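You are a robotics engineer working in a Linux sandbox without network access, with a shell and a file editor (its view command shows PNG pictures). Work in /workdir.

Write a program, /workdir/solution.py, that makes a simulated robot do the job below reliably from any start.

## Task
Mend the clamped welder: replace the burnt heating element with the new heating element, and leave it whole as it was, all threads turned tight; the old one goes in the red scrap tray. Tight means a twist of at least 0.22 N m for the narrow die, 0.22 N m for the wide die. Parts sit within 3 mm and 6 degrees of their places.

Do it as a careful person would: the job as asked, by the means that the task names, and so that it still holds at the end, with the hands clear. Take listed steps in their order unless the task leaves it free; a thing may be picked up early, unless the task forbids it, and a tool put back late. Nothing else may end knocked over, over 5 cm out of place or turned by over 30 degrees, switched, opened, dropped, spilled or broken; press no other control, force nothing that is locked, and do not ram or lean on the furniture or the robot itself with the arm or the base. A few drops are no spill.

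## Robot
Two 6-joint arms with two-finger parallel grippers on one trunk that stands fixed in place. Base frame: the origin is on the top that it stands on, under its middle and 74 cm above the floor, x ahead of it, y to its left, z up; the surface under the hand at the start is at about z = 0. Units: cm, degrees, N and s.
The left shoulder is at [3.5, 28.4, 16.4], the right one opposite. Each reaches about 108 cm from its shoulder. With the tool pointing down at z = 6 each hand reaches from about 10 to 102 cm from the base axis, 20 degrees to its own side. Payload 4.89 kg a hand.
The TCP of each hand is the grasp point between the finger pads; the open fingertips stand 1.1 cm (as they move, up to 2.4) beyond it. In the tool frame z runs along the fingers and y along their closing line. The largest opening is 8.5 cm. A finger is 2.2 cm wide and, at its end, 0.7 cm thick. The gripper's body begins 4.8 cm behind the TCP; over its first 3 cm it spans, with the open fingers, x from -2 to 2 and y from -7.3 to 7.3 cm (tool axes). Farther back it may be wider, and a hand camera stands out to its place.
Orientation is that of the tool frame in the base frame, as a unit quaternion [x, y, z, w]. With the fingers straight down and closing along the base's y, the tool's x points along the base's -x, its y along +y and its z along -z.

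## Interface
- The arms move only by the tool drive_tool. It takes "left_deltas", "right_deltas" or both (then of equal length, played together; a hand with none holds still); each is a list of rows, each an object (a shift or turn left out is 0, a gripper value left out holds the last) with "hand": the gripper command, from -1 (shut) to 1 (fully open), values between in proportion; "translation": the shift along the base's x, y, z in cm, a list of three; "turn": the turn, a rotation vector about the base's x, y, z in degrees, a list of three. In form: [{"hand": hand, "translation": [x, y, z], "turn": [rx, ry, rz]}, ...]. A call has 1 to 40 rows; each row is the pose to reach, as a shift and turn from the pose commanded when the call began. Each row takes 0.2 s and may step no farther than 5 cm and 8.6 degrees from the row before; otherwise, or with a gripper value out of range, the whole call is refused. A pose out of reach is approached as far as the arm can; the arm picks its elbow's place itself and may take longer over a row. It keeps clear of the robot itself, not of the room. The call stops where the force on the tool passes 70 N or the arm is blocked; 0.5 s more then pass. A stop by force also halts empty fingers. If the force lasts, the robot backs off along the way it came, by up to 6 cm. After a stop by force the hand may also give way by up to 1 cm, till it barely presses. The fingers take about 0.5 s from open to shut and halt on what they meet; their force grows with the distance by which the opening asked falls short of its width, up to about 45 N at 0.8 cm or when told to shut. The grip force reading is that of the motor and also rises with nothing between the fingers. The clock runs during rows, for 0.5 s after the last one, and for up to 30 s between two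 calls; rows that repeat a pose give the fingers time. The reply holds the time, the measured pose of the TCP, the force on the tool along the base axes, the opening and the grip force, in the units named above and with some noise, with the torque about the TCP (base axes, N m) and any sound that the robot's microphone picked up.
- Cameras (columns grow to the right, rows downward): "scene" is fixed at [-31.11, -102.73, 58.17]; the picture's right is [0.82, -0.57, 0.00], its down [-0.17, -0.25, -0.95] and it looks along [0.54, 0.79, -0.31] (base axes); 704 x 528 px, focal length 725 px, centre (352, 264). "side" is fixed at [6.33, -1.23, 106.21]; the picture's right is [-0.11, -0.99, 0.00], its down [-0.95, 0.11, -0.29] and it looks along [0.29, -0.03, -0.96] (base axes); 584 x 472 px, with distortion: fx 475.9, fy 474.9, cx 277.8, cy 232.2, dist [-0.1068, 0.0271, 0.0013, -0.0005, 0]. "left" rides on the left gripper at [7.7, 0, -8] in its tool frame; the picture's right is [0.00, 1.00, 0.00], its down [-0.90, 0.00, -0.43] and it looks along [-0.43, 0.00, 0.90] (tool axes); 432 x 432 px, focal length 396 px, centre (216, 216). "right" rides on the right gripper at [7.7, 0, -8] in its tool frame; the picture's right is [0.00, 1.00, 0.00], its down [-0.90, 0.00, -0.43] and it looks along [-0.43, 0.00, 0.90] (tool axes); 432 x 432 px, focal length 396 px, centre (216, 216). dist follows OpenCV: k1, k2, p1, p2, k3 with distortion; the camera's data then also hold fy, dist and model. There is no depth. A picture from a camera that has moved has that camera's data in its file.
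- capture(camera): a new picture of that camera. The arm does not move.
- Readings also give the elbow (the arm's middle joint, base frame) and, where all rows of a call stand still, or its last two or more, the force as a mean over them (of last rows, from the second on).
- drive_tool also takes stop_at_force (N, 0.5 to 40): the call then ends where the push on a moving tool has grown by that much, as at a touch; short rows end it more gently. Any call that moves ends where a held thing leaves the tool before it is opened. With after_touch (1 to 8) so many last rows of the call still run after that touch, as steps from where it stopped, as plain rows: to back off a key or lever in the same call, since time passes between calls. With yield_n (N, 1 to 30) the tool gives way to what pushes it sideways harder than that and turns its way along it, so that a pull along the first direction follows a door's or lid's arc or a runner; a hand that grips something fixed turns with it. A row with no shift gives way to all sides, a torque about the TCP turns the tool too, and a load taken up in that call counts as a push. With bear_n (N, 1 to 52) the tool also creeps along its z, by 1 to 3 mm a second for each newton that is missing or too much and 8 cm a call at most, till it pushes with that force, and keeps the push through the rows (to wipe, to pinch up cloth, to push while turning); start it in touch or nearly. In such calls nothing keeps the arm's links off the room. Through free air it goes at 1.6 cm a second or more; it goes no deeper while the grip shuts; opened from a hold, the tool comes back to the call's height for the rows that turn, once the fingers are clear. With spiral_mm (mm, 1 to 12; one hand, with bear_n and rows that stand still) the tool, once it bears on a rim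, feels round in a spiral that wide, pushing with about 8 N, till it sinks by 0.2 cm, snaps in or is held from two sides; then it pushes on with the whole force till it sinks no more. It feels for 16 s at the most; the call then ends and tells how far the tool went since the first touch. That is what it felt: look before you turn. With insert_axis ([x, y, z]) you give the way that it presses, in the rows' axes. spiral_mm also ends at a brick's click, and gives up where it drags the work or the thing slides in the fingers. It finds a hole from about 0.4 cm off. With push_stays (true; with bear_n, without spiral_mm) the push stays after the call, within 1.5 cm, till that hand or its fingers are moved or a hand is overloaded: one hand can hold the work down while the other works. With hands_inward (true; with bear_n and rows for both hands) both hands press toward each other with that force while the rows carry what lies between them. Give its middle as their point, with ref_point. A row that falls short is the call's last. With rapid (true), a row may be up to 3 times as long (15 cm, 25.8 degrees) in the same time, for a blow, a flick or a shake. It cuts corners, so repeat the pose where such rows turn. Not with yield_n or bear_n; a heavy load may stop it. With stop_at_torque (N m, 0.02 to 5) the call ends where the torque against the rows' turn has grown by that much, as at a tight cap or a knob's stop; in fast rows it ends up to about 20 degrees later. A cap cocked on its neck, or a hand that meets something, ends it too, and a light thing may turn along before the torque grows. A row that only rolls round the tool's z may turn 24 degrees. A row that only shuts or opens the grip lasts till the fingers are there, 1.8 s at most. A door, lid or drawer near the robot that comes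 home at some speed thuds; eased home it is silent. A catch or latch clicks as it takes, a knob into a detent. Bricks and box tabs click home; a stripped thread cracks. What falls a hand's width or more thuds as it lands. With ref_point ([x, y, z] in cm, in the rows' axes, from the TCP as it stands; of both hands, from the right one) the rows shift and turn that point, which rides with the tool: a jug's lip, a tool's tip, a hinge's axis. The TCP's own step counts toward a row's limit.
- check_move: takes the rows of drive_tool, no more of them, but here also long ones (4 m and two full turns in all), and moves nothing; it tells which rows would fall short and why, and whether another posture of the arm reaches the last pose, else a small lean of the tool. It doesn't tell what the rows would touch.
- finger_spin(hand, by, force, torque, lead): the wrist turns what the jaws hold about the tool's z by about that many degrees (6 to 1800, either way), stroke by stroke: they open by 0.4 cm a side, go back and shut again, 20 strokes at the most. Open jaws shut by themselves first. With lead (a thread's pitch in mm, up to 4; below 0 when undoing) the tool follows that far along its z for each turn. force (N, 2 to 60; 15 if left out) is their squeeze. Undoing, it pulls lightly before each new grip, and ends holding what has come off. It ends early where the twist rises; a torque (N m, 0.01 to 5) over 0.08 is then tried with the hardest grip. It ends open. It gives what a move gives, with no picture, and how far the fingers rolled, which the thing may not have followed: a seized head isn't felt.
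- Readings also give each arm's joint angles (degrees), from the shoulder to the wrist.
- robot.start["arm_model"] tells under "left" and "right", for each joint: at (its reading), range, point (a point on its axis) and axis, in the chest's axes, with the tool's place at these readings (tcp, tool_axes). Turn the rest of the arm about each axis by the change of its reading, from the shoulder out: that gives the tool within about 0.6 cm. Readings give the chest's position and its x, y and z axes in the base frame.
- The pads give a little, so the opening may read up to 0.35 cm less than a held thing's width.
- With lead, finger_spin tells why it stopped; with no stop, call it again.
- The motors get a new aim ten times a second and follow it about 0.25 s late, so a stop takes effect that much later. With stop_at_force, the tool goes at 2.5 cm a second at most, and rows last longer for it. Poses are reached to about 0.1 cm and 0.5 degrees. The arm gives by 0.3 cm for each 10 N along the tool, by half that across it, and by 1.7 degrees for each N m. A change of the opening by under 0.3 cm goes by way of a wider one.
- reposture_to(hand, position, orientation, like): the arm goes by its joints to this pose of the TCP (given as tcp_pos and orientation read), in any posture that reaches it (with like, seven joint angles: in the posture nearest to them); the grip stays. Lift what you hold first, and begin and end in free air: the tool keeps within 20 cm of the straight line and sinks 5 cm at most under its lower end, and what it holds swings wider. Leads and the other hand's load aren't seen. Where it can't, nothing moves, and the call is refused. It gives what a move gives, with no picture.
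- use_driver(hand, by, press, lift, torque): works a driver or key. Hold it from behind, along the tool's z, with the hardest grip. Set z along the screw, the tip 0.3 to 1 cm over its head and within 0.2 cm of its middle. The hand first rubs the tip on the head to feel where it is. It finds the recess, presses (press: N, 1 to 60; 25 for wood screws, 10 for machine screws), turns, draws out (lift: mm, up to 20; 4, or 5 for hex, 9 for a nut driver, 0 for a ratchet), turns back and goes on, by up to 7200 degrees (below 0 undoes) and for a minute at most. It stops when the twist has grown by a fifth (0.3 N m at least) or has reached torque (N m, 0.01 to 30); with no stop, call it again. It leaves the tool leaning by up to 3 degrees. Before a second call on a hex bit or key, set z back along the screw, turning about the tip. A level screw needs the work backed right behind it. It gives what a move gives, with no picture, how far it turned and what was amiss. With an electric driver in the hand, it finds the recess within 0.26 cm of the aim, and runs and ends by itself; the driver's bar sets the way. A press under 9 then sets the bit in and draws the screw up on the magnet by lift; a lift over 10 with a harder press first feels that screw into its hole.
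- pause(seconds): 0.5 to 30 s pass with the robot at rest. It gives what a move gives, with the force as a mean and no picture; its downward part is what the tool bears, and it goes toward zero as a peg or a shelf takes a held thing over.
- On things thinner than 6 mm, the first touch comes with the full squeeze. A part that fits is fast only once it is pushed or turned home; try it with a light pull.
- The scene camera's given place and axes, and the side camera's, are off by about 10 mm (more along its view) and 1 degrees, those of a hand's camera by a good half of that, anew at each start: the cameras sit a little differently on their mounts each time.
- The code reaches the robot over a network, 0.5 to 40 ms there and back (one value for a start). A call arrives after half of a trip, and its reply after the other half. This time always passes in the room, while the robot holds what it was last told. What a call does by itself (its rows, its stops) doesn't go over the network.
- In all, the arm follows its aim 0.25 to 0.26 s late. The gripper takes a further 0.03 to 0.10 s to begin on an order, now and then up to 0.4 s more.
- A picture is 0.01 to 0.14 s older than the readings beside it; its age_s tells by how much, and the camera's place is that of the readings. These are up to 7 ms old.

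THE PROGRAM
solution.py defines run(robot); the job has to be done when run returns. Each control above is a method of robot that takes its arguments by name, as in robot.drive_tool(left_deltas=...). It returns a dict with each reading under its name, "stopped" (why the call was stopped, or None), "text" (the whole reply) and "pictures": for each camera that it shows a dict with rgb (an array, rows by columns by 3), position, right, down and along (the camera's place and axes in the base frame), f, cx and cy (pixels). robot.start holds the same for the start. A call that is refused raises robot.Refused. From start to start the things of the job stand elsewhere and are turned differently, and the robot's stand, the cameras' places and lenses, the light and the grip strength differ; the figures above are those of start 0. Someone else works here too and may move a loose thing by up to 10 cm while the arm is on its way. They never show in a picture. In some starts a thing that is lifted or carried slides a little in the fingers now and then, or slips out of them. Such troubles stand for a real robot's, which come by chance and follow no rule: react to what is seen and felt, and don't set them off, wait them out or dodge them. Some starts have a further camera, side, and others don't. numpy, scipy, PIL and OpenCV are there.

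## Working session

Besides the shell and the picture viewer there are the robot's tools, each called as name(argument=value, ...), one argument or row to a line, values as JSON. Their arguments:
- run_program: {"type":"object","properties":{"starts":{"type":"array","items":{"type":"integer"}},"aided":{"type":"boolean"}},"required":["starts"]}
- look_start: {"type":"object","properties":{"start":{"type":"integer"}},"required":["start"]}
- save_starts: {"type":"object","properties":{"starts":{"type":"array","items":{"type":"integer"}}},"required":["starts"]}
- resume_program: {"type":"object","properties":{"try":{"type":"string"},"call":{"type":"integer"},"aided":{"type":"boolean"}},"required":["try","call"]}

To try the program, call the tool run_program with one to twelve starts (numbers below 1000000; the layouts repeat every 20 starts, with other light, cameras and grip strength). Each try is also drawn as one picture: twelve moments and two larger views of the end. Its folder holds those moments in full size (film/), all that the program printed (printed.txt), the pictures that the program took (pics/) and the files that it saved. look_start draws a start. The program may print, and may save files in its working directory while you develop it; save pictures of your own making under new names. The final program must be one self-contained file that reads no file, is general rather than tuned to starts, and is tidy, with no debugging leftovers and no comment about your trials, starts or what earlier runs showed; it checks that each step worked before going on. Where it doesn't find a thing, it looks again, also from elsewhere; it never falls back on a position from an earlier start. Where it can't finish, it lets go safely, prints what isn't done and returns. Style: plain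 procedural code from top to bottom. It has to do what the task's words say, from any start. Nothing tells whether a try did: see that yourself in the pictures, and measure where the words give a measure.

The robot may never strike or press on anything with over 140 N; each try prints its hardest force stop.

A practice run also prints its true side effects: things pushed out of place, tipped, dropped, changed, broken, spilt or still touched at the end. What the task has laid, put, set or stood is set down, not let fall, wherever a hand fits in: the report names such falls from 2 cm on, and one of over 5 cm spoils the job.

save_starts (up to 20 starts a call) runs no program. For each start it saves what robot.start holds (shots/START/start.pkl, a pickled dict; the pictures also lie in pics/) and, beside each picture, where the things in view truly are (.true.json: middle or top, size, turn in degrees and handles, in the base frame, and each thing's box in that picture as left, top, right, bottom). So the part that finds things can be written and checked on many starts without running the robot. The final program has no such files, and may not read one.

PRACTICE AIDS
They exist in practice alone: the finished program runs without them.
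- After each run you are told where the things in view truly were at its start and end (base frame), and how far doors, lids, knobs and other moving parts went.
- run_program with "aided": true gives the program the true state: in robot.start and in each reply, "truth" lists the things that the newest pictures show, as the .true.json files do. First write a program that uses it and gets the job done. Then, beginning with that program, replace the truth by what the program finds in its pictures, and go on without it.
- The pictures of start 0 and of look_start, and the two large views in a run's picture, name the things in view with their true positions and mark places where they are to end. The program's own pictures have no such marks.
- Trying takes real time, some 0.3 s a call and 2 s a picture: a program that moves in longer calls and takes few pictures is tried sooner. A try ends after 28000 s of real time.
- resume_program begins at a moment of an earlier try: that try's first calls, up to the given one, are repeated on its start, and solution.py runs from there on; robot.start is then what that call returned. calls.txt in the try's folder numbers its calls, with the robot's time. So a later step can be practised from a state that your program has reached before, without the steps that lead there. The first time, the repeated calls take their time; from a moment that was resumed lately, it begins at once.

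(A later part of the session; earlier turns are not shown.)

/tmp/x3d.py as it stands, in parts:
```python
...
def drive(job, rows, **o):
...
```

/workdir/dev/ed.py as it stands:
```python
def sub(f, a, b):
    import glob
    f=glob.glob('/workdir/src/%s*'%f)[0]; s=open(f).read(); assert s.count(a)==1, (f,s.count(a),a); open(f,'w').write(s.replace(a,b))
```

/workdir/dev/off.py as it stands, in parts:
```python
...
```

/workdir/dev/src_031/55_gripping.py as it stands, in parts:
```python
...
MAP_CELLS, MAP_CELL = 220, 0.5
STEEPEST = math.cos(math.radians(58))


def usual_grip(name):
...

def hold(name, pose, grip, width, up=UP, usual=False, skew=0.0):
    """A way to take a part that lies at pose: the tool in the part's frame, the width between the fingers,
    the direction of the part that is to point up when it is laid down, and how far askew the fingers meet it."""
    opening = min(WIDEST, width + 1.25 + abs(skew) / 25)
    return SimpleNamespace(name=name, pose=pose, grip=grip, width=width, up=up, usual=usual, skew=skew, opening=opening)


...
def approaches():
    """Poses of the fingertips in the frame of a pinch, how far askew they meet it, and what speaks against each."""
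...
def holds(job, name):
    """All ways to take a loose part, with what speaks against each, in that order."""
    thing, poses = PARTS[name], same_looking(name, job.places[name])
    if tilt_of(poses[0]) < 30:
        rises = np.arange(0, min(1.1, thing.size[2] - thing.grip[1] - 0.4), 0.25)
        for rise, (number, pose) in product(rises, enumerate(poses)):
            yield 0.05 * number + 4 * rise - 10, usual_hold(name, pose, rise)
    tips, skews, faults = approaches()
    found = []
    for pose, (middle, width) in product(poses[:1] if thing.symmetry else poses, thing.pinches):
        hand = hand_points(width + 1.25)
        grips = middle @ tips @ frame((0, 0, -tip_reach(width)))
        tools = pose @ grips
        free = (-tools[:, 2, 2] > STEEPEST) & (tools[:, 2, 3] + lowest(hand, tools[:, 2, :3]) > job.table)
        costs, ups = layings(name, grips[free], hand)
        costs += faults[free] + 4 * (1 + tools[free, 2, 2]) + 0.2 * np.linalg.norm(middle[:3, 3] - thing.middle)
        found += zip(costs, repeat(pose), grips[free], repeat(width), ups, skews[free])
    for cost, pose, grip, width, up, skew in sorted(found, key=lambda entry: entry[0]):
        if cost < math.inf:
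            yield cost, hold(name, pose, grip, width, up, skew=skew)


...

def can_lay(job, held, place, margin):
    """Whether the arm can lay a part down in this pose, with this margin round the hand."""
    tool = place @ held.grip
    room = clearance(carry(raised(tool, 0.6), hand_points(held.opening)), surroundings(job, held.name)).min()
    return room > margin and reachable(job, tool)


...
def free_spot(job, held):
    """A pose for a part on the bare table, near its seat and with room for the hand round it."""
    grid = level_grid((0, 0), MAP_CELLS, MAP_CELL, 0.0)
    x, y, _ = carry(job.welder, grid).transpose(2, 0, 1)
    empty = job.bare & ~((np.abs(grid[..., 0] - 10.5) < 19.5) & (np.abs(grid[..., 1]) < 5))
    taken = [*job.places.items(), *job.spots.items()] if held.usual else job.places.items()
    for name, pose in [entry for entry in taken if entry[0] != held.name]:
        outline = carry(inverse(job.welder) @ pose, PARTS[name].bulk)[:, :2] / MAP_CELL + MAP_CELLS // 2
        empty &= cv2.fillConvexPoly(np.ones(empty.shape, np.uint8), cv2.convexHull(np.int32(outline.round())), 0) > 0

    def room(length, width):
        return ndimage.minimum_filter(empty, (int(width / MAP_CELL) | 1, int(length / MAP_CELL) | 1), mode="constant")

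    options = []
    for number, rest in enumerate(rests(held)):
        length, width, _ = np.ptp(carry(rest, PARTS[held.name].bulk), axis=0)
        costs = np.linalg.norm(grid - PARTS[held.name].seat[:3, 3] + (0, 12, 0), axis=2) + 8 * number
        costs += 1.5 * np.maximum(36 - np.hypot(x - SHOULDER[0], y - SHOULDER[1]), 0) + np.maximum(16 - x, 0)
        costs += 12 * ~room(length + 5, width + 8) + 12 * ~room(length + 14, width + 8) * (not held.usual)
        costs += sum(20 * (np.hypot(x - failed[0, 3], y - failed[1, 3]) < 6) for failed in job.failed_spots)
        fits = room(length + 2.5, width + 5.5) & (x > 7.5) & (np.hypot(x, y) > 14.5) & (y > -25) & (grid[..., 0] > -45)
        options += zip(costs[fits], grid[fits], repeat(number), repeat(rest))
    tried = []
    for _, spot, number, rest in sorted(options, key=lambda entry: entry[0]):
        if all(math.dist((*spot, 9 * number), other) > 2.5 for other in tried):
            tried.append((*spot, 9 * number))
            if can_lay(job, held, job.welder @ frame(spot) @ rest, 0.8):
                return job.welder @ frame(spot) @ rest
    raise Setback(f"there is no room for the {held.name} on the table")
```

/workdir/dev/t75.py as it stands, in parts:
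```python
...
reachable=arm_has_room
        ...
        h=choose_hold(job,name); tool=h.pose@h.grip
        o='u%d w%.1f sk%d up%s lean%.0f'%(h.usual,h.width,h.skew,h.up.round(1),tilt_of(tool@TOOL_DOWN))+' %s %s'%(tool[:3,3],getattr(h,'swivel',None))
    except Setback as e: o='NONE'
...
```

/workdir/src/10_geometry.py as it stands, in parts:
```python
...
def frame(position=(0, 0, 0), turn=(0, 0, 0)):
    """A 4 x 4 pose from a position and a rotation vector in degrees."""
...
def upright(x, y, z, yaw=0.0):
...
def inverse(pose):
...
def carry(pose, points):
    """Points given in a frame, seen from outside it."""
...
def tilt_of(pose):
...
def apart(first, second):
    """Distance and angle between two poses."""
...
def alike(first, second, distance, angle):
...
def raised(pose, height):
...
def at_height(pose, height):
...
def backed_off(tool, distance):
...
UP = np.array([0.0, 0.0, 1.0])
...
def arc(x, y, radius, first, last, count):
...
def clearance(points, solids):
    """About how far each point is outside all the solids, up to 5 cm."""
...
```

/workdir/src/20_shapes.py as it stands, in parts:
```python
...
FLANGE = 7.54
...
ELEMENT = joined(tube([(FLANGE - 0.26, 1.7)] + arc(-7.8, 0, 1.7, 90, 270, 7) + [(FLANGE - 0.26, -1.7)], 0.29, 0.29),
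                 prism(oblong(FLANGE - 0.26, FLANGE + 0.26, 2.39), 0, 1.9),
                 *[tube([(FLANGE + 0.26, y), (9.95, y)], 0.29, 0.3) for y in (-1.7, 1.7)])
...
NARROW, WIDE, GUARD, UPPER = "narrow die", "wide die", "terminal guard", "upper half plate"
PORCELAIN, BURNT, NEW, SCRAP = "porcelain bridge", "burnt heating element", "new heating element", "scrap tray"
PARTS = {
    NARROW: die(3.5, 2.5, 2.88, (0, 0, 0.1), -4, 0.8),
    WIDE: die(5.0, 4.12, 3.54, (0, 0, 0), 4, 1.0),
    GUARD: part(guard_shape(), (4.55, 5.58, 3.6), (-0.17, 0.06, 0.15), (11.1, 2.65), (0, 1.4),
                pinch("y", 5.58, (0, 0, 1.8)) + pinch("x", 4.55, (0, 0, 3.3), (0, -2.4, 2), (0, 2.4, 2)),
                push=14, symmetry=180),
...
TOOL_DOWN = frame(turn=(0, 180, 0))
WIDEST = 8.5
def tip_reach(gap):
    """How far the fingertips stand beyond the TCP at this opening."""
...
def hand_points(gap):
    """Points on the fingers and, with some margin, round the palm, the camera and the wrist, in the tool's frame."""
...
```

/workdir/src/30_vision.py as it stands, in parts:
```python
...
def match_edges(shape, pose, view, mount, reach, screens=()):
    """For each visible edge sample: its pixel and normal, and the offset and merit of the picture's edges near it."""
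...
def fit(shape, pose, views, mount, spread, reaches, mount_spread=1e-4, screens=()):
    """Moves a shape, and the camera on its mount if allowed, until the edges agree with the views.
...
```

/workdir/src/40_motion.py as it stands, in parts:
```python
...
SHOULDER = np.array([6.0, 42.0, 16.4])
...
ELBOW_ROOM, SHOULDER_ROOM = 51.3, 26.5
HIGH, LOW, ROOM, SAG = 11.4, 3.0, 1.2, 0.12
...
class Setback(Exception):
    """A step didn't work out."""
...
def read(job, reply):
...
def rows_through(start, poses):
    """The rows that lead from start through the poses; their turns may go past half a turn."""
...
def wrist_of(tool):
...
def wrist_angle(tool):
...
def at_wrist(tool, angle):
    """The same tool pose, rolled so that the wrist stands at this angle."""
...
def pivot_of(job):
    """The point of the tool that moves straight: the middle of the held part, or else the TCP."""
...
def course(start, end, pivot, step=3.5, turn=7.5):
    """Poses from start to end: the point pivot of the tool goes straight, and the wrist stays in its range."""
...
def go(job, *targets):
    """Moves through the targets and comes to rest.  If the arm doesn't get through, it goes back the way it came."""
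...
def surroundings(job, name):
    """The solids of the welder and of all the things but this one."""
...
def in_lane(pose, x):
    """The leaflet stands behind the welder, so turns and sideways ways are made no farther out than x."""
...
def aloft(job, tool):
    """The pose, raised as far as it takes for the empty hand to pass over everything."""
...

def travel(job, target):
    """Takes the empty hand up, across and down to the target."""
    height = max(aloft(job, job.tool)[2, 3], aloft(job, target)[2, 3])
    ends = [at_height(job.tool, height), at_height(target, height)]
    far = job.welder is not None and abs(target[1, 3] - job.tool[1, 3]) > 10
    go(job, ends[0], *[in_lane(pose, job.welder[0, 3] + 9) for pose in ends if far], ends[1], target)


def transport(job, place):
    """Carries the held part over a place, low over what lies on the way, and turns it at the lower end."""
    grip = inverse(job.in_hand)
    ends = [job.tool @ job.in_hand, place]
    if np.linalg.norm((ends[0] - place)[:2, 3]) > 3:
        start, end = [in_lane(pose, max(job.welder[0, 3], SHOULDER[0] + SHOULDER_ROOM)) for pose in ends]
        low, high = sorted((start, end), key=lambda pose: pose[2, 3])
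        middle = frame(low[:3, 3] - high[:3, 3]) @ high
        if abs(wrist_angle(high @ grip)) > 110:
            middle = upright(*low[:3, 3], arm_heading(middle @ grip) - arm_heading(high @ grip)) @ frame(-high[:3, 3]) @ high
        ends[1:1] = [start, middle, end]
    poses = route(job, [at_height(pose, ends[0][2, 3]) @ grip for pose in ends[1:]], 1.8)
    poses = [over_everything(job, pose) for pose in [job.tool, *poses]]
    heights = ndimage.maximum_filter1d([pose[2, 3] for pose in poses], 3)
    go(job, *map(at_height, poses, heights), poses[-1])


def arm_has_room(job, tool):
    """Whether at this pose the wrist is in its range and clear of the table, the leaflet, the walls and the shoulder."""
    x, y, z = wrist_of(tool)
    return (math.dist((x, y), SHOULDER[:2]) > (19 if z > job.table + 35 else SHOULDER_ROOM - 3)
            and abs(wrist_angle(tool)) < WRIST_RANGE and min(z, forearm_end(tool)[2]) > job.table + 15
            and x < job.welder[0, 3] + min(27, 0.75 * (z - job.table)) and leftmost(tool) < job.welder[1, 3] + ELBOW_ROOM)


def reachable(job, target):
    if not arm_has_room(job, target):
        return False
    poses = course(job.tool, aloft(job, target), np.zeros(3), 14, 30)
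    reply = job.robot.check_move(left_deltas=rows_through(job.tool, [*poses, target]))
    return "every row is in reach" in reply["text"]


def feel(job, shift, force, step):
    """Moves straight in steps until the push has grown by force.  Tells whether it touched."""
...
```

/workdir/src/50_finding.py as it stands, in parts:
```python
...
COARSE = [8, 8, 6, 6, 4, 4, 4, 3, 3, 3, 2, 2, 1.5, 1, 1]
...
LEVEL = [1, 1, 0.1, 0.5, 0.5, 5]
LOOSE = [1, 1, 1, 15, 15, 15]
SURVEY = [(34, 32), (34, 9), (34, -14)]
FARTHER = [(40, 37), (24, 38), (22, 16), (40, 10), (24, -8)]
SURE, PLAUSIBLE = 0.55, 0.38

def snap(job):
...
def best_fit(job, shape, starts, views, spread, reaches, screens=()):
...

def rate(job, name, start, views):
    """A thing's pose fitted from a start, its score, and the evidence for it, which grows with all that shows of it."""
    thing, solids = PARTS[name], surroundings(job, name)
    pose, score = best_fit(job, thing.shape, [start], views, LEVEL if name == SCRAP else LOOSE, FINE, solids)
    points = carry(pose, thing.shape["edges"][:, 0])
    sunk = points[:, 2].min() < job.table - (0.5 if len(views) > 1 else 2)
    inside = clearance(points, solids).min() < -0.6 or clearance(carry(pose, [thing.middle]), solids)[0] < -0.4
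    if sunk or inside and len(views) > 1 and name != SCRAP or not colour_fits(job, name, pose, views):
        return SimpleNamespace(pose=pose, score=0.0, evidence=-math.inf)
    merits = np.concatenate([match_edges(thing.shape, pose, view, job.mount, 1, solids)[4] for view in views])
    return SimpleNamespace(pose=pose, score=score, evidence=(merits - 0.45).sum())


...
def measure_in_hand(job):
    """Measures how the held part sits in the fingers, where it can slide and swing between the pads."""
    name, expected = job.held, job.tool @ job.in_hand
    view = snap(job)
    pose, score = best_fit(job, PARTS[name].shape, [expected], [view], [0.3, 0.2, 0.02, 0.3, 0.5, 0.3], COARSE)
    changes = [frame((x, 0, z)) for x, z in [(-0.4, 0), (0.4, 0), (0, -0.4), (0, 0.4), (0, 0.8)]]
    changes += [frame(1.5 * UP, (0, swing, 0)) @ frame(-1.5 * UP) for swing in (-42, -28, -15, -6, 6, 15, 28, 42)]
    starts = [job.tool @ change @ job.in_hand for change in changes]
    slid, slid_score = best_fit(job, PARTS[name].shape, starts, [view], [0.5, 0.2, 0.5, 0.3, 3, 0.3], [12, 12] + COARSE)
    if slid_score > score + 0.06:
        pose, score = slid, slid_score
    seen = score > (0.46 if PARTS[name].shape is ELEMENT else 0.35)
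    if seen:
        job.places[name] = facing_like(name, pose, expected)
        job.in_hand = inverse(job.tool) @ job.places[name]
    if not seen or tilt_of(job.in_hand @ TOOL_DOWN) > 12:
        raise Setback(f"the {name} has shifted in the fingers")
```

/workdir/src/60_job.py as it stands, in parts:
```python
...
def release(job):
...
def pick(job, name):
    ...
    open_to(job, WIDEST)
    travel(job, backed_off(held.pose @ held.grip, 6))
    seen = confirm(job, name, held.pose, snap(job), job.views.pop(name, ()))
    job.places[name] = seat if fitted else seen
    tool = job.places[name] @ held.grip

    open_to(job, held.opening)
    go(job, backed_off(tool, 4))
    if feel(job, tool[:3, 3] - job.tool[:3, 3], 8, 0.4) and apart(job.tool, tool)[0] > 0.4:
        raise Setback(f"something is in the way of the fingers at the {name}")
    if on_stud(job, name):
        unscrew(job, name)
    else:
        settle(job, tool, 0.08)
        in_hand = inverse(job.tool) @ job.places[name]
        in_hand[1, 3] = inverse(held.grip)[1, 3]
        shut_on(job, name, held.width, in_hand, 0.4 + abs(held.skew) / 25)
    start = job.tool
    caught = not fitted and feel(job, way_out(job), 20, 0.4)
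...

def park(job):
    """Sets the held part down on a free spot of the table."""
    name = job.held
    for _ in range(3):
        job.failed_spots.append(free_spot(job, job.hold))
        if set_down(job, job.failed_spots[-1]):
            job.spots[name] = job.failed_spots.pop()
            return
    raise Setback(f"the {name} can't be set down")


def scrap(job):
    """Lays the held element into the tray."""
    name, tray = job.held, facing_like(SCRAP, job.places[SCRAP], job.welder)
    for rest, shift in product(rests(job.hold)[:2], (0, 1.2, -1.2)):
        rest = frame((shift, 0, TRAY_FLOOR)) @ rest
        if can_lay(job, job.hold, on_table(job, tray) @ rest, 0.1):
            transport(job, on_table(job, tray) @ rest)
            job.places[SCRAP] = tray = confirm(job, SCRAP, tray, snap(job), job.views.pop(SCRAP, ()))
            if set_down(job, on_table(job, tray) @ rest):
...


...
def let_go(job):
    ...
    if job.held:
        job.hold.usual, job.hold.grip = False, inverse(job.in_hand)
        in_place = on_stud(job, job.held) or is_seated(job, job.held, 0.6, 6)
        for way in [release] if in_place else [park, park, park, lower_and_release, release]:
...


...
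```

```bash
cd /workdir; cat > /tmp/e6.py <<'E'
exec(open('/workdir/dev/ed.py').read())
# evidence
sub('50', '''def rate(job, name, start, views):
    """A thing's pose fitted from a start, its score, and the evidence for it, which grows with all that shows of it."""
''', '''def evidence_for(job, name, pose, views, screens=()):
    """How much speaks for a thing lying at this pose; unlike the score, it grows with all that shows of it."""
    return sum((match_edges(PARTS[name].shape, pose, view, job.mount, 1, screens)[4] - 0.45).sum() for view in views)


def rate(job, name, start, views):
    """A thing's pose fitted from a start, with its score and the evidence for it."""
''')
sub('50', '''    merits = np.concatenate([match_edges(thing.shape, pose, view, job.mount, 1, solids)[4] for view in views])
    return SimpleNamespace(pose=pose, score=score, evidence=(merits - 0.45).sum())
''', '''    return SimpleNamespace(pose=pose, score=score, evidence=evidence_for(job, name, pose, views, solids))
''')
sub('50', '''    starts = [job.tool @ change @ job.in_hand for change in changes]
    slid, slid_score = best_fit(job, PARTS[name].shape, starts, [view], [0.5, 0.2, 0.5, 0.3, 3, 0.3], [12, 12] + COARSE)
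''', '''    fits = [fit(shape, job.tool @ change @ job.in_hand, [view], job.mount, SLIDING, [12, 12] + COARSE) for change in changes]
    slid, _, slid_score = max(fits, key=lambda found: evidence_for(job, name, found[0], [view]))
''')
sub('50', '''    view = snap(job)
    pose, score = best_fit(job, PARTS[name].shape, [expected], [view], [0.3, 0.2, 0.02, 0.3, 0.5, 0.3], COARSE)
''', '''    shape, view = PARTS[name].shape, snap(job)
    pose, _, score = fit(shape, expected, [view], job.mount, CLAMPED, COARSE)
''')
sub('50', "0.46 if PARTS[name].shape is ELEMENT else", "0.46 if shape is ELEMENT else")
sub('50', '''LOOSE = [1, 1, 1, 15, 15, 15]
''', '''LOOSE = [1, 1, 1, 15, 15, 15]
CLAMPED = [0.3, 0.2, 0.02, 0.3, 0.5, 0.3]
SLIDING = [0.5, 0.2, 0.5, 0.3, 3, 0.3]
''')

# routes through the upright pose
sub('40', '''def travel(job, target):
    """Takes the empty hand up, across and down to the target."""
    height = max(aloft(job, job.tool)[2, 3], aloft(job, target)[2, 3])
    ends = [at_height(job.tool, height), at_height(target, height)]
    far = job.welder is not None and abs(target[1, 3] - job.tool[1, 3]) > 10
    go(job, ends[0], *[in_lane(pose, job.welder[0, 3] + 9) for pose in ends if far], ends[1], target)
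''', '''def erect(job, tool):
    """For a hand that leans much, the upright pose in which it has room to turn and travel."""
    if tilt_of(tool @ TOOL_DOWN) < 30:
        return tool
    down = at_wrist(frame(tool[:3, 3]) @ TOOL_DOWN, wrist_angle(tool))
    return frame(carry(tool, pivot_of(job)) - carry(down, pivot_of(job))) @ down


def travel(job, target, least_height=0.0):
    """Takes the hand up, across and down to the target."""
    height = max(aloft(job, job.tool)[2, 3], aloft(job, target)[2, 3], least_height)
    ends = [at_height(job.tool, height), at_height(target, height)]
    ends[1:1] = [erect(job, pose) for pose in ends]
    if job.welder is not None and abs(target[1, 3] - job.tool[1, 3]) > 10:
        ends[2:2] = [in_lane(pose, job.welder[0, 3] + 9) for pose in ends[1:3]]
    go(job, *ends, target)
''')
sub('40', '''    if np.linalg.norm((ends[0] - place)[:2, 3]) > 3:
        start, end = [in_lane(pose, max(job.welder[0, 3], SHOULDER[0] + SHOULDER_ROOM)) for pose in ends]
''', '''    if not alike(at_height(ends[0], 0), at_height(place, 0), 3, 20):
        ends[1:1] = [erect(job, pose @ grip) @ job.in_hand for pose in ends]
    if np.linalg.norm((ends[0] - place)[:2, 3]) > 3.1:
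        start, end = [in_lane(pose, max(job.welder[0, 3], SHOULDER[0] + SHOULDER_ROOM)) for pose in ends[1:3]]
''')
sub('40', "        ends[1:1] = [start, middle, end]\n", "        ends[2:2] = [start, middle, end]\n")
sub('40', '''    """Whether at this pose the wrist is in its range and clear of the table, the leaflet, the walls and the shoulder."""
    x, y, z = wrist_of(tool)
    return (math.dist((x, y), SHOULDER[:2]) > (19 if z > job.table + 35 else SHOULDER_ROOM - 3)
''', '''    """Whether at this pose the wrist is in its range and clear of the table, the leaflet, the walls and the robot."""
    x, y, z = wrist_of(tool)
    return (math.dist((x, y), SHOULDER[:2]) > (19 if z > job.table + 35 else SHOULDER_ROOM - 3) and math.hypot(x, y / 1.6) > 12
''')
sub('40', '''    poses = course(job.tool, aloft(job, target), np.zeros(3), 14, 30)
    reply = job.robot.check_move(left_deltas=rows_through(job.tool, [*poses, target]))
''', '''    approach = [backed_off(target, distance) for distance in (6, 3, 0)]
    poses = course(job.tool, aloft(job, approach[0]), np.zeros(3), 14, 30) + approach
    reply = job.robot.check_move(left_deltas=rows_through(job.tool, poses))
''')

# turning over
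sub('55', '''def hold(name, pose, grip, width, up=UP, usual=False, skew=0.0):
    """A way to take a part that lies at pose: the tool in the part's frame, the width between the fingers,
    the direction of the part that is to point up when it is laid down, and how far askew the fingers meet it."""
    opening = min(WIDEST, width + 1.25 + abs(skew) / 25)
    return SimpleNamespace(name=name, pose=pose, grip=grip, width=width, up=up, usual=usual, skew=skew, opening=opening)
''', '''def end_grip(name, x, z, pitch):
    """The tool's pose in a long part's frame for a grip across it at (x, z), pitched towards its far end."""
    pads = frame((0.55, 0, 0.6 - tip_reach(PARTS[name].size[1])))
    return upright(x, 0, z, 180 * (x > 0)) @ frame(turn=(0, pitch, 0)) @ pads


def easing(name, x):
    """The tool's way, seen from a long part's place, for easing it down by its end x from standing on its far end."""
    length = PARTS[name].size[0] / 2 + abs(x) + 0.5
    return [frame((1.15 * np.sign(x) * (run - length), 0, rise)) @ end_grip(name, x, 0.8, 180 - lean)
            for (run, rise), lean in zip(arc(0, 0, length, 90, 0, 19), np.linspace(50, 0, 19))]


def hold(name, pose, grip, width, up=UP, usual=False, skew=0.0, way=()):
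    """A way to take a part that lies at pose.

    grip: the tool in the part's frame; width: between the fingers; up: the direction of the part that is to point up
    when it is laid down; skew: how far askew the fingers meet it; way: the tool's way for turning it over.
    """
    return SimpleNamespace(name=name, pose=pose, grip=grip, width=width, up=up, usual=usual, skew=skew, way=way,
                           opening=min(WIDEST, width + 1.25 + abs(skew) / 25))
''')
sub('55', '''    tips, skews, faults = approaches()
    found = []
''', '''    if tilt_of(poses[0]) > 140:
        for lean, x in product((55, 45), LONG_ENDS.get(name, ())):
            grip = end_grip(name, x, thing.size[2] - 0.95, lean)
            yield -lean / 5, hold(name, poses[0], grip, thing.size[1], -UP, way=easing(name, x))
    tips, skews, faults = approaches()
    found = []
''')
sub('55', '''STEEPEST = math.cos(math.radians(58))
''', '''STEEPEST = math.cos(math.radians(58))
LONG_ENDS = {UPPER: (7, -5.2), NEW: (FLANGE,)}
''')
sub('55', '''    tool = place @ held.grip
    room = clearance(carry(raised(tool, 0.6), hand_points(held.opening)), surroundings(job, held.name)).min()
    return room > margin and reachable(job, tool)
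''', '''    hand = carry(raised(place @ held.grip, 0.6), hand_points(held.opening))
    return (clearance(hand, surroundings(job, held.name)).min() > margin and not in_leaflet(job, hand)
            and all(reachable(job, place @ grip) for grip in held.way[::3] or [held.grip]))
''')
sub('55', '''def can_lay(job, held, place, margin):
''', '''def in_leaflet(job, points):
    """Whether a point may be in the leaflet, which leans back from somewhere behind the welder."""
    x, y, z = carry(inverse(job.welder), points).T
    rows, columns = np.clip(np.int32([y, x] / np.float32(MAP_CELL)) + MAP_CELLS // 2, 0, MAP_CELLS - 1)
    return ((y > 7 + 0.7 * z) & ~job.bare[rows, columns]).any()


def can_lay(job, held, place, margin):
''')
sub('55', '''        fits = room(length + 2.5, width + 5.5) & (x > 7.5)''', '''        costs += 100 * ~room(length + 2.5, width + 5.5)
        fits = room(length + 1, width + 3) & (x > 7.5)''')
sub('60', '''def scrap(job):
''', '''def turn_over(job):
    """Stands a long part, held upside down by an end, on its far end and eases it down onto its right side."""
    name, way = job.held, job.hold.way
    place = free_spot(job, hold(name, job.hold.pose, way[-1], job.hold.width, way=way))
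    travel(job, place @ way[0], job.table + HIGH + PARTS[name].size[0])
    drive(job, rows_through(job.tool, [place @ grip for grip in way]), stop_at_force=35)
    release(job)
    job.places[name] = place


def scrap(job):
''')
sub('60', '''                return
            park(job)
''', '''                return
            (turn_over if job.hold.way else park)(job)
''')
sub('60', '''        job.hold.usual, job.hold.grip = False, inverse(job.in_hand)
''', '''        job.hold = hold(job.held, job.hold.pose, inverse(job.in_hand), job.hold.width, job.hold.up)
''')
sub('60', '''    if feel(job, tool[:3, 3] - job.tool[:3, 3], 8, 0.4) and apart(job.tool, tool)[0] > 0.4:
        raise Setback(f"something is in the way of the fingers at the {name}")
''', '''    if feel(job, tool[:3, 3] - job.tool[:3, 3], 8, 0.4):
        short = apart(job.tool, tool)[0]
        if short > min(0.8, PARTS[name].size[2] / 2.5):
            raise Setback(f"something is in the way of the fingers at the {name}")
        tool = backed_off(tool, short)
''')
E
python3 /tmp/e6.py; sed -i "s/getattr(h,'swivel',None)/len(h.way)/" dev/t75.py; python3 dev/t75.py; cat dev/t60.py
```

```text
new h 26 -3 -90 0.03 u0 w4.8 sk0 up[-0. -0. -1.] lean50 [ 26.   -11.42   2.39] 19
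new h 27 -3 90 0.03 u0 w4.8 sk0 up[-0. -0. -1.] lean50 [27.    5.42  2.39] 19
new h 24 5 -60 0.03 u0 w4.8 sk0 up[-0. -0. -1.] lean40 [28.08 -2.07  2.51] 19
new h 16 -20 90 0.03 u0 w4.8 sk0 up[-0. -0. -1.] lean40 [ 16.   -11.84   2.51] 19
new h 48 0 -90 0.03 u0 w4.8 sk0 up[-0. -0. -1.] lean40 [48.   -8.16  2.51] 19
new h 22 -8 0 0.03 u0 w4.8 sk0 up[-0. -0. -1.] lean40 [30.16 -8.    2.51] 19
new h 28 24 -90 0.03 u0 w4.8 sk0 up[-0. -0. -1.] lean50 [28.   15.58  2.39] 19
upper 26 -3 -90 -0.00 u0 w5.6 sk0 up[-0. -0. -1.] lean55 [ 26.   -10.81   2.19] 19
upper 27 -3 90 -0.00 u0 w5.6 sk0 up[-0. -0. -1.] lean55 [27.   -9.01  2.19] 19
upper 24 5 -60 -0.00 u0 w5.6 sk0 up[-0. -0. -1.] lean0 [24.    5.    2.08] 0
upper 16 -20 90 -0.00 u0 w5.6 sk0 up[-0. -0. -1.] lean55 [ 16.   -26.01   2.19] 19
upper 48 0 -90 -0.00 u0 w5.6 sk0 up[-0. -0. -1.] lean55 [48.    6.01  2.19] 19
upper 22 -8 0 -0.00 u0 w5.6 sk0 up[-0. -0. -1.] lean45 [29.58 -8.    2.31] 19
upper 28 24 -90 -0.00 u0 w5.6 sk0 up[-0. -0. -1.] lean55 [28.   16.19  2.19] 19
exec(open('/workdir/dev/off.py').read())
def reachable(job,t):
    x,y=t[:2,3]
    return arm_has_room(job,t) and math.dist((x,y),(6,42))>26 and y>-29 and math.hypot(x,y)>12
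ims=[]
for d in sorted(glob.glob('/workdir/runs/026_start*')):
    R=list(run_views(d).values()); r=R[11]; job=offjob(d,r); job.failed_spots=[]
    job.survey=[run_view(d,R[i],i) for i in range(3)]; map_table(job)
    for name in (UPPER, GUARD, PORCELAIN, WIDE, NARROW):
        try: job.spots[name]=free_spot(job, usual_hold(name, job.places[name]))
        except Setback as e: print(d,e)
    print(d[-3:],[(n[:3],*np.round(p[:2,3]).astype(int).tolist()) for n,p in job.spots.items()], NEW in job.places, SCRAP in job.places)
    im=np.dstack([job.bare*90]*3).astype(np.uint8)
    for col,dd in (((0,0,255),job.places),((0,255,0),job.spots)):
        for name,pose in dd.items():
            o=carry(inverse(job.welder)@pose,PARTS[name].bulk)[:,:2]/MAP_CELL+MAP_CELLS//2
            cv2.polylines(im,[cv2.convexHull(np.int32(o.round()))],True,col)
    im=cv2.resize(im[::-1][40:170,:190],None,fx=2.2,fy=2.2,interpolation=0); cv2.putText(im,d[-3:],(4,16),0,0.55,(0,255,255),2); ims.append(im)
cv2.imwrite('/workdir/dev/v1.png',np.vstack([np.hstack(ims[i:i+3]) for i in range(0,12,3)]))
```

```bash
cd /workdir; ls; ls dev | head -150; wc -l src/*; cat dev/build.sh
```

```text
__pycache__
dev
pics
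runs
shots
solution.py
src
start0
arm.py
build.sh
cal.pkl
dv.py
e1.py
e10.py
e11.py
e12.py
e13.py
e14.py
e2.py
e3.py
e4.py
e5.py
e6.py
e7.py
e8.py
e9.py
ed.py
el.pkl
ev.sh
footer.py
lg.sh
lib.py
lost.py
m_scene0.png
m_scene1.png
m_side0.png
m_side1.png
mont.py
off.py
p2.sh
pv.py
scan.py
shapes_dev.py
src_021
src_022b
src_026
src_031
t1.py
t10.py
t11.py
t2.py
t20.py
t21.py
t22.py
t23.py
t24.py
t25.py
t26.py
t27.py
t28.py
t29.py
t3.py
t30.py
t31.py
t4.py
t40.py
t41.py
t42.py
t43.py
t44.py
t45.py
t46.py
t47.py
t48.py
t49.py
t5.py
t50.py
t51.py
t6.py
t60.py
t7.py
t70.py
t71.py
t72.py
t73.py
t74.py
t75.py
t8.py
t9.py
tab.py
tile.py
tru0.pkl
tru1.pkl
true0.pkl
true1.pkl
v1.png
v2.png
v3.png
v4.png
x1.py
x2.py
x3.py
x4.py
x5.py
x6.py
    7 src/00_head.py
  221 src/10_geometry.py
  119 src/20_shapes.py
  243 src/30_vision.py
  273 src/40_motion.py
  245 src/50_finding.py
  222 src/55_gripping.py
  299 src/60_job.py
 1629 total
#!/bin/bash
# dev/build.sh [final | extra.py]
cd /workdir; cat src/*.py > solution.py
if [ "$1" != final ]; then cat dev/footer.py $1 >> solution.py; fi
python3 -m py_compile solution.py && wc -l solution.py
```

```bash
cd /workdir; cat src/00_head* src/10_geometry* src/20_shapes*
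```

```text
"""Replaces the burnt heating element of the clamped welder, with the left arm and its camera.

The dies, the terminal guard, the upper half plate and the porcelain bridge come off and wait on
the table; the burnt element goes into the scrap tray; the new one goes in and the rest goes back
in the leaflet's order.  Things are found by fitting edge models of them to the pictures.
Units are cm, degrees and N; poses are 4 x 4 matrices in the base frame.
"""
import math
from contextlib import suppress
from itertools import islice, product, repeat
from types import SimpleNamespace

import cv2
import numpy as np
from scipy import fft, ndimage
from scipy.spatial import ConvexHull
from scipy.spatial.transform import Rotation


# ---------------------------------------------------------------- poses

def frame(position=(0, 0, 0), turn=(0, 0, 0)):
    """A 4 x 4 pose from a position and a rotation vector in degrees."""
    pose = np.eye(4)
    pose[:3, :3] = Rotation.from_rotvec(np.array(turn, float), degrees=True).as_matrix()
    pose[:3, 3] = position
    return pose


def upright(x, y, z, yaw=0.0):
    return frame((x, y, z), (0, 0, yaw))


def inverse(pose):
    return np.linalg.inv(pose)


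def carry(pose, points):
    """Points given in a frame, seen from outside it."""
    return np.asarray(points, float) @ pose[:3, :3].T + pose[:3, 3]


def turn_of(pose):
    return Rotation.from_matrix(pose[:3, :3]).as_rotvec(degrees=True)


def yaw_of(pose):
    return math.degrees(math.atan2(pose[1, 0], pose[0, 0]))


def tilt_of(pose):
    return math.degrees(math.acos(np.clip(pose[2, 2], -1, 1)))


def apart(first, second):
    """Distance and angle between two poses."""
    between = inverse(first) @ second
    return np.linalg.norm(between[:3, 3]), np.linalg.norm(turn_of(between))


def alike(first, second, distance, angle):
    return np.less(apart(first, second), (distance, angle)).all()


def raised(pose, height):
    return frame((0, 0, height)) @ pose


def at_height(pose, height):
    return raised(pose, height - pose[2, 3])


def backed_off(tool, distance):
    return tool @ frame((0, 0, -distance))


def unit(vectors):
    return vectors / (np.linalg.norm(vectors, axis=-1, keepdims=True) + 1e-12)


# ---------------------------------------------------------------- shapes
# A shape has edge samples (point, tangent and the normals of the two faces
# that meet there) and convex solids (rows of bounding planes).

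SAMPLE_STEP = 0.2
GRAZING = 0.2
UP = np.array([0.0, 0.0, 1.0])


def samples(*columns):
    return np.stack(np.broadcast_arrays(*columns), axis=-2).reshape(-1, 4, 3)


def walk(path):
    """Evenly spaced points along a polyline in the xy plane, with their tangents."""
    path = np.c_[np.array(path, float), np.zeros(len(path))]
    sides = np.diff(path, axis=0)
    ends = np.cumsum(np.linalg.norm(sides, axis=1))
    way = np.arange(SAMPLE_STEP / 2, ends[-1], SAMPLE_STEP)
    side = np.searchsorted(ends, way)
    tangents = unit(sides)[side]
    return path[side + 1] - tangents * (ends[side] - way)[:, None], tangents


def prism(outline, low, high):
    """An upright prism over a counter-clockwise outline; its solid holds only for a convex one."""
    points, tangents = walk(outline + outline[:1])
    outward = np.cross(tangents, UP)
    corners = np.c_[outline, np.zeros(len(outline))]
    walls = unit(np.cross(np.roll(corners, -1, axis=0) - corners, UP))
    heights = np.arange(low + SAMPLE_STEP / 2, high, SAMPLE_STEP)[:, None, None]
    edges = [samples(points + high * UP, tangents, outward, UP),
             samples(points + low * UP, tangents, outward, -UP),
             samples(corners + heights * UP, UP, walls, np.roll(walls, 1, axis=0))]
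    planes = np.r_[np.c_[walls, -(walls * corners).sum(1)], [[0, 0, 1, -high], [0, 0, -1, low]]]
    return {"edges": np.concatenate(edges), "solids": [planes]}


def marking(outline, height):
    """A closed line on a level face, such as the rim of a hole; at height 0 it is on the underside."""
    points, tangents = walk(outline + outline[:1])
    face = UP if height else -UP
    return {"edges": samples(points + height * UP, tangents, face, 0.5 * face), "solids": []}


def tube(path, height, radius):
    """A round rod along a level path; only its silhouette shows."""
    points, tangents = walk(path)
    outward = np.cross(tangents, UP)

    def around(shift):
        angles = np.radians(np.arange(0, 360, 15) + shift)[:, None, None]
        return np.cos(angles) * outward + np.sin(angles) * UP

    surface = points + height * UP + radius * around(0)
    core, solids = 0.7 * radius, []
    for start, end in zip(np.array(path), np.array(path[1:])):
        side = core * unit(end - start)[::-1] * (-1, 1)
        solids += prism([start - side, end - side, end + side, start + side], height - core, height + core)["solids"]
    return {"edges": samples(surface, tangents, around(-7.5), around(7.5)), "solids": solids}


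def arc(x, y, radius, first, last, count):
    return [(x + radius * math.cos(a), y + radius * math.sin(a))
            for a in np.radians(np.linspace(first, last, count))]


def circle(x, y, radius):
    return arc(x, y, radius, 0, 360, 37)[:-1]


def oblong(near, far, half_width, y=0.0):
    return [(near, y - half_width), (far, y - half_width), (far, y + half_width), (near, y + half_width)]


def rounded(length, width, radius):
    x, y = length / 2 - radius, width / 2 - radius
    return (arc(x, y, radius, 0, 90, 5) + arc(-x, y, radius, 90, 180, 5)
            + arc(-x, -y, radius, 180, 270, 5) + arc(x, -y, radius, 270, 360, 5))


def joined(*shapes):
    return {"edges": np.concatenate([shape["edges"] for shape in shapes]),
            "solids": [solid for shape in shapes for solid in shape["solids"]]}


def posed(shape, pose):
    edges = shape["edges"] @ pose[:3, :3].T
    edges[:, 0] += pose[:3, 3]
    return {"edges": edges, "solids": [solid @ inverse(pose) for solid in shape["solids"]]}


def unseen(shape):
    """A shape that hides and blocks but whose edges aren't looked for."""
    return {"edges": shape["edges"][:0], "solids": shape["solids"]}


def block(near, far, half_width, low, high, y=0.0):
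    return unseen(prism(oblong(near, far, half_width, y), low, high))


def wire(shape):
    """A shape whose edges are looked for but which hides nothing."""
    return {"edges": shape["edges"], "solids": []}


def visible_edges(shape, eye, screens=()):
    """The edge samples that show from the point eye, past the shape itself and the screens."""
    edges = shape["edges"]
    first, second = (edges[:, 2:] * unit(eye - edges[:, 0])[:, None]).sum(2).T
    sharp = (edges[:, 2] * edges[:, 3]).sum(1) < 0.7
    marked = np.linalg.norm(edges[:, 3], axis=1) < 0.7
    edges = edges[((first > 0) != (second > 0)) | sharp & (first > GRAZING * marked)]
    for planes in [*shape["solids"], *screens]:
        depth = edges[:, 0] @ planes[:, :3].T + planes[:, 3] + 0.02
        rate = (eye - edges[:, 0]) @ planes[:, :3].T + 1e-9
        crossing = -depth / rate
        enters = np.where(rate < 0, crossing, 0).max(1, initial=0)
        leaves = np.where(rate > 0, crossing, 1).min(1, initial=1)
        edges = edges[enters >= leaves]
    return edges


def clearance(points, solids):
    """About how far each point is outside all the solids, up to 5 cm."""
    middle, half = (points.max(0) + points.min(0)) / 2, np.ptp(points, axis=0) / 2
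    least = np.full(len(points), 5.0)
    for planes in solids:
        if (planes[:, :3] @ middle + planes[:, 3] - np.abs(planes[:, :3]) @ half).max() < 5:
            least = np.minimum(least, (planes[:, :3] @ points.T + planes[:, 3:]).max(0))
    return least


def tops(points, solids, margin=0.0):
    """For each point, the top of the highest solid over or under it; the solids are grown by margin."""
    top = np.full(len(points), -np.inf)
    for planes in solids:
        slopes = planes[:, 2] + 1e-9
        levels = (margin - planes[:, 3] - points[:, :2] @ planes[:, :2].T) / slopes
        low, high = levels[:, slopes < 0].max(1), levels[:, slopes > 0].min(1)
        top = np.where(low < high, np.maximum(top, high), top)
    return top


def lattice(low, high, step=1.0):
    """Points that fill a box."""
    ticks = [np.linspace(first, last, 2 + int((last - first) / step)) for first, last in zip(low, high)]
    return np.stack(np.meshgrid(*ticks), axis=-1).reshape(-1, 3)


# ---------------------------------------------------------------- the things of the job
# The welder's frame lies on the table under the middle of the heating plate, with x towards
# the handle.  A part's frame lies under its middle and is parallel to the welder's when fitted.

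def guard_shape(length=4.55, half=2.79, height=3.6, wall=0.2):
    section = [(-half, 0), (wall - half, 0), (wall - half, height - wall), (half - wall, height - wall),
               (half - wall, 0), (half, 0), (half, height), (-half, height)]
    lying = frame(turn=(0, 0, 90)) @ frame(turn=(90, 0, 0))
    return joined(posed(wire(prism(section, -length / 2, length / 2)), lying),
                  block(-length / 2, length / 2, half, height - wall, height),
                  *[block(-length / 2, length / 2, wall / 2, 0, height, side * (half - wall / 2)) for side in (-1, 1)])


FLANGE = 7.54
PLATE_OUTLINE = [(-8.5, -1.28), (-6.4, -2.8), (8.5, -2.8), (8.5, 2.8), (-6.4, 2.8), (-8.5, 1.28)]
PLATE = joined(prism(PLATE_OUTLINE, 0, 1.2), *[marking(circle(x, 0, 0.46), z) for x in (-4, 4) for z in (0, 1.2)],
               *[marking(arc(-5.35, 0, y, 90, 270, 9) + [(8.5, -y), (8.5, y)], 0) for y in (1.3, 2.06)])
BRIDGE = joined(prism(oblong(-0.7, 0.7, 2.2), 0, 1.2),
                *[marking(circle(0, y, 0.25), z) for y in (-0.6, 0.6) for z in (0, 1.2)])
ELEMENT = joined(tube([(FLANGE - 0.26, 1.7)] + arc(-7.8, 0, 1.7, 90, 270, 7) + [(FLANGE - 0.26, -1.7)], 0.29, 0.29),
                 prism(oblong(FLANGE - 0.26, FLANGE + 0.26, 2.39), 0, 1.9),
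                 *[tube([(FLANGE + 0.26, y), (9.95, y)], 0.29, 0.3) for y in (-1.7, 1.7)])
TRAY_FLOOR = 0.4
TRAY = joined(wire(prism(rounded(25, 10, 1.0), 0, 2.2)), block(-12, 12, 4.6, 0, TRAY_FLOOR),
              *[block(-12, 12, 0.25, 0, 2.2, y) for y in (-4.7, 4.7)],
              *[block(x - 0.25, x + 0.25, 4.5, 0, 2.2) for x in (-12.2, 12.2)])
BODY = joined(prism(oblong(-9, 27.95, 5), 0, 0.8),
              *[marking(circle(-8.2, y, 0.4), 0.85) for y in (-4.2, 4.2)],
              unseen(prism(PLATE_OUTLINE, 3.0, 4.2)),
              *[block(x - 0.35, x + 0.35, 0.35, 4.2, 6.4) for x in (-4, 4)],
              *[block(x - 1.25, x + 1.25, 2.0, 0.8, 3.0) for x in (-5, 5)],
              block(8.5, 13.6, 2.3, 2.6, 3.6), block(11.05, 11.35, 0.75, 3.6, 5.3),
              block(13.6, 19, 3.0, 1.8, 6.6), block(19, 28.5, 1.9, 1.8, 6.1), block(20.1, 21.9, 3.5, 0.8, 7.2))


def pinch(axis, width, *middles):
    """Pairs of opposite faces that the fingers can close on: a frame between them whose y is the axis, and the width."""
    turn = {"x": (0, 0, 90), "y": (0, 0, 0), "z": (90, 0, 0)}[axis]
    return [(frame(middle, turn), width) for middle in middles]


def part(shape, size, tint, seat=(0, 0), grip=None, pinches=(), push=8, symmetry=360, twin=np.eye(4)):
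    """size: length, width and height; tint: its colour against the grey of the dies; seat: x and z in the welder;
    grip: x and z of the fingertips; push: the force that seats it; symmetry: the turn after which it looks
    the same, 0 if it is round; twin: a turn after which it only has nearly the same outline."""
    edges, size = shape["edges"], np.array(size)
    return SimpleNamespace(
        shape=shape, size=size, tint=np.array(tint), seat=frame((seat[0], 0, seat[1])), grip=grip, pinches=pinches,
        push=push, symmetry=symmetry, twin=twin, middle=size[2] / 2 * UP,
        skin=edges[:, 0] - 0.15 * (edges[:, 2] + edges[:, 3]), radii=np.sqrt(size @ size - size ** 2) / 2.5,
        bulk=lattice(size * (-0.5, -0.5, 0), size * (0.5, 0.5, 1)))


def flipped(height):
    return frame((0, 0, height), (180, 0, 0))


def die(width, bore, height, tint, x, tips):
    shape = joined(prism(circle(0, 0, width / 2), 0, height),
                   marking(circle(0, 0, bore / 2), height), marking(circle(0, 0, 0.46), 0))
    pinches = pinch("y", width, (0, 0, height / 2)) + pinch("z", height, (0.3 * width, 0, height / 2))
    return part(shape, (width, width, height), tint, (x, 5.4), (0, tips), pinches, symmetry=0, twin=flipped(height))


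def element(tint):
    pinches = (pinch("y", 4.78, (FLANGE, 0, 0.95)) + pinch("y", 3.98, *[(x, 0, 0.29) for x in (-4, 1, 5)])
               + pinch("x", 0.52, *[(FLANGE, y, 1.3) for y in (-1.5, 0, 1.5)]))
    return part(ELEMENT, (19.8, 4.78, 1.9), tint, (2.39, 3.8), (FLANGE + 0.1, 0.4), pinches, twin=flipped(0.58))


NARROW, WIDE, GUARD, UPPER = "narrow die", "wide die", "terminal guard", "upper half plate"
PORCELAIN, BURNT, NEW, SCRAP = "porcelain bridge", "burnt heating element", "new heating element", "scrap tray"
PARTS = {
    NARROW: die(3.5, 2.5, 2.88, (0, 0, 0.1), -4, 0.8),
    WIDE: die(5.0, 4.12, 3.54, (0, 0, 0), 4, 1.0),
    GUARD: part(guard_shape(), (4.55, 5.58, 3.6), (-0.17, 0.06, 0.15), (11.1, 2.65), (0, 1.4),
                pinch("y", 5.58, (0, 0, 1.8)) + pinch("x", 4.55, (0, 0, 3.3), (0, -2.4, 2), (0, 2.4, 2)),
                push=14, symmetry=180),
    UPPER: part(PLATE, (17, 5.6, 1.2), (0.01, -0.02, 0.6), (0, 4.2), (0, 0.2),
                pinch("y", 5.6, *[(x, 0, 0.6) for x in (-5.5, -3, 0, 3, 6.5)])
                + pinch("z", 1.2, *[(x, y, 0.6) for x in (-5.5, 0, 6.5) for y in (-1.9, 1.9)], (-8, 0, 0.6)),
                twin=flipped(1.2)),
    PORCELAIN: part(BRIDGE, (1.4, 4.4, 1.2), (0.04, -0.04, 0.8), (11.2, 4.5), (0.4, 0.2),
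                    pinch("y", 4.4, (0, 0, 0.6)) + pinch("x", 1.4, *[(0, y, 0.6) for y in (-1.4, 0, 1.4)])
                    + pinch("z", 1.2, *[(0, y, 0.6) for y in (-1.4, 0, 1.4)]),
                    symmetry=180, twin=frame((-0.6, 0, 0.6), (0, 90, 0))),
    BURNT: element((0.14, -0.07, -0.7)),
    NEW: element((0.04, -0.08, 0.65)),
    SCRAP: part(TRAY, (25, 10, 2.2), (1.02, -0.1, -0.6), symmetry=180),
}
WELDER = joined(BODY, posed(prism(PLATE_OUTLINE, 0, 2.4), frame((0, 0, 3.0))),
                *[posed(PARTS[name].shape, PARTS[name].seat) for name in (NARROW, WIDE, GUARD)])

TOOL_DOWN = frame(turn=(0, 180, 0))
WIDEST = 8.5


def tip_reach(gap):
    """How far the fingertips stand beyond the TCP at this opening."""
    return float(np.interp(gap, [2, 3.5, 5.05, 5.63, 7.05, 8.53], [2.4, 2.29, 2.09, 1.97, 1.62, 1.06]))


def fingers(gap, margin):
    """The two fingers in the tool's frame, grown by a margin."""
    inner, outer, tip = gap / 2 - margin, gap / 2 + 0.7 + margin, tip_reach(gap) + margin
    side = [(inner, -6), (outer + 2.6, -6), (outer + 2.6, tip - 4.5), (outer, tip), (inner, tip)]
    finger = posed(prism(side, -1.1 - margin, 1.1 + margin), frame(turn=(90, 0, 0)))
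    return joined(*[posed(finger, frame(turn=(0, 0, turn))) for turn in (-90, 90)])


def hand_points(gap):
    """Points on the fingers and, with some margin, round the palm, the camera and the wrist, in the tool's frame."""
    finger = lattice((-1.1, 0, -7), (1.1, 1, 0), 0.55)
    finger[:, 1] = gap / 2 + finger[:, 1] * np.interp(finger[:, 2], (-4.5, -2, 0), (3.3, 1.3, 0.7))
    finger[:, 2] += tip_reach(gap)
    return np.concatenate([finger, finger * (1, -1, 1), lattice((-2.2, -7.5, -7.8), (2.2, 7.5, -4.6), 2.5),
                           lattice((5, -2.6, -12), (10.6, 2.6, -6.4), 2.5), lattice((-5.5, -4.5, -24), (4.5, 4.5, -9), 4.5)])
```

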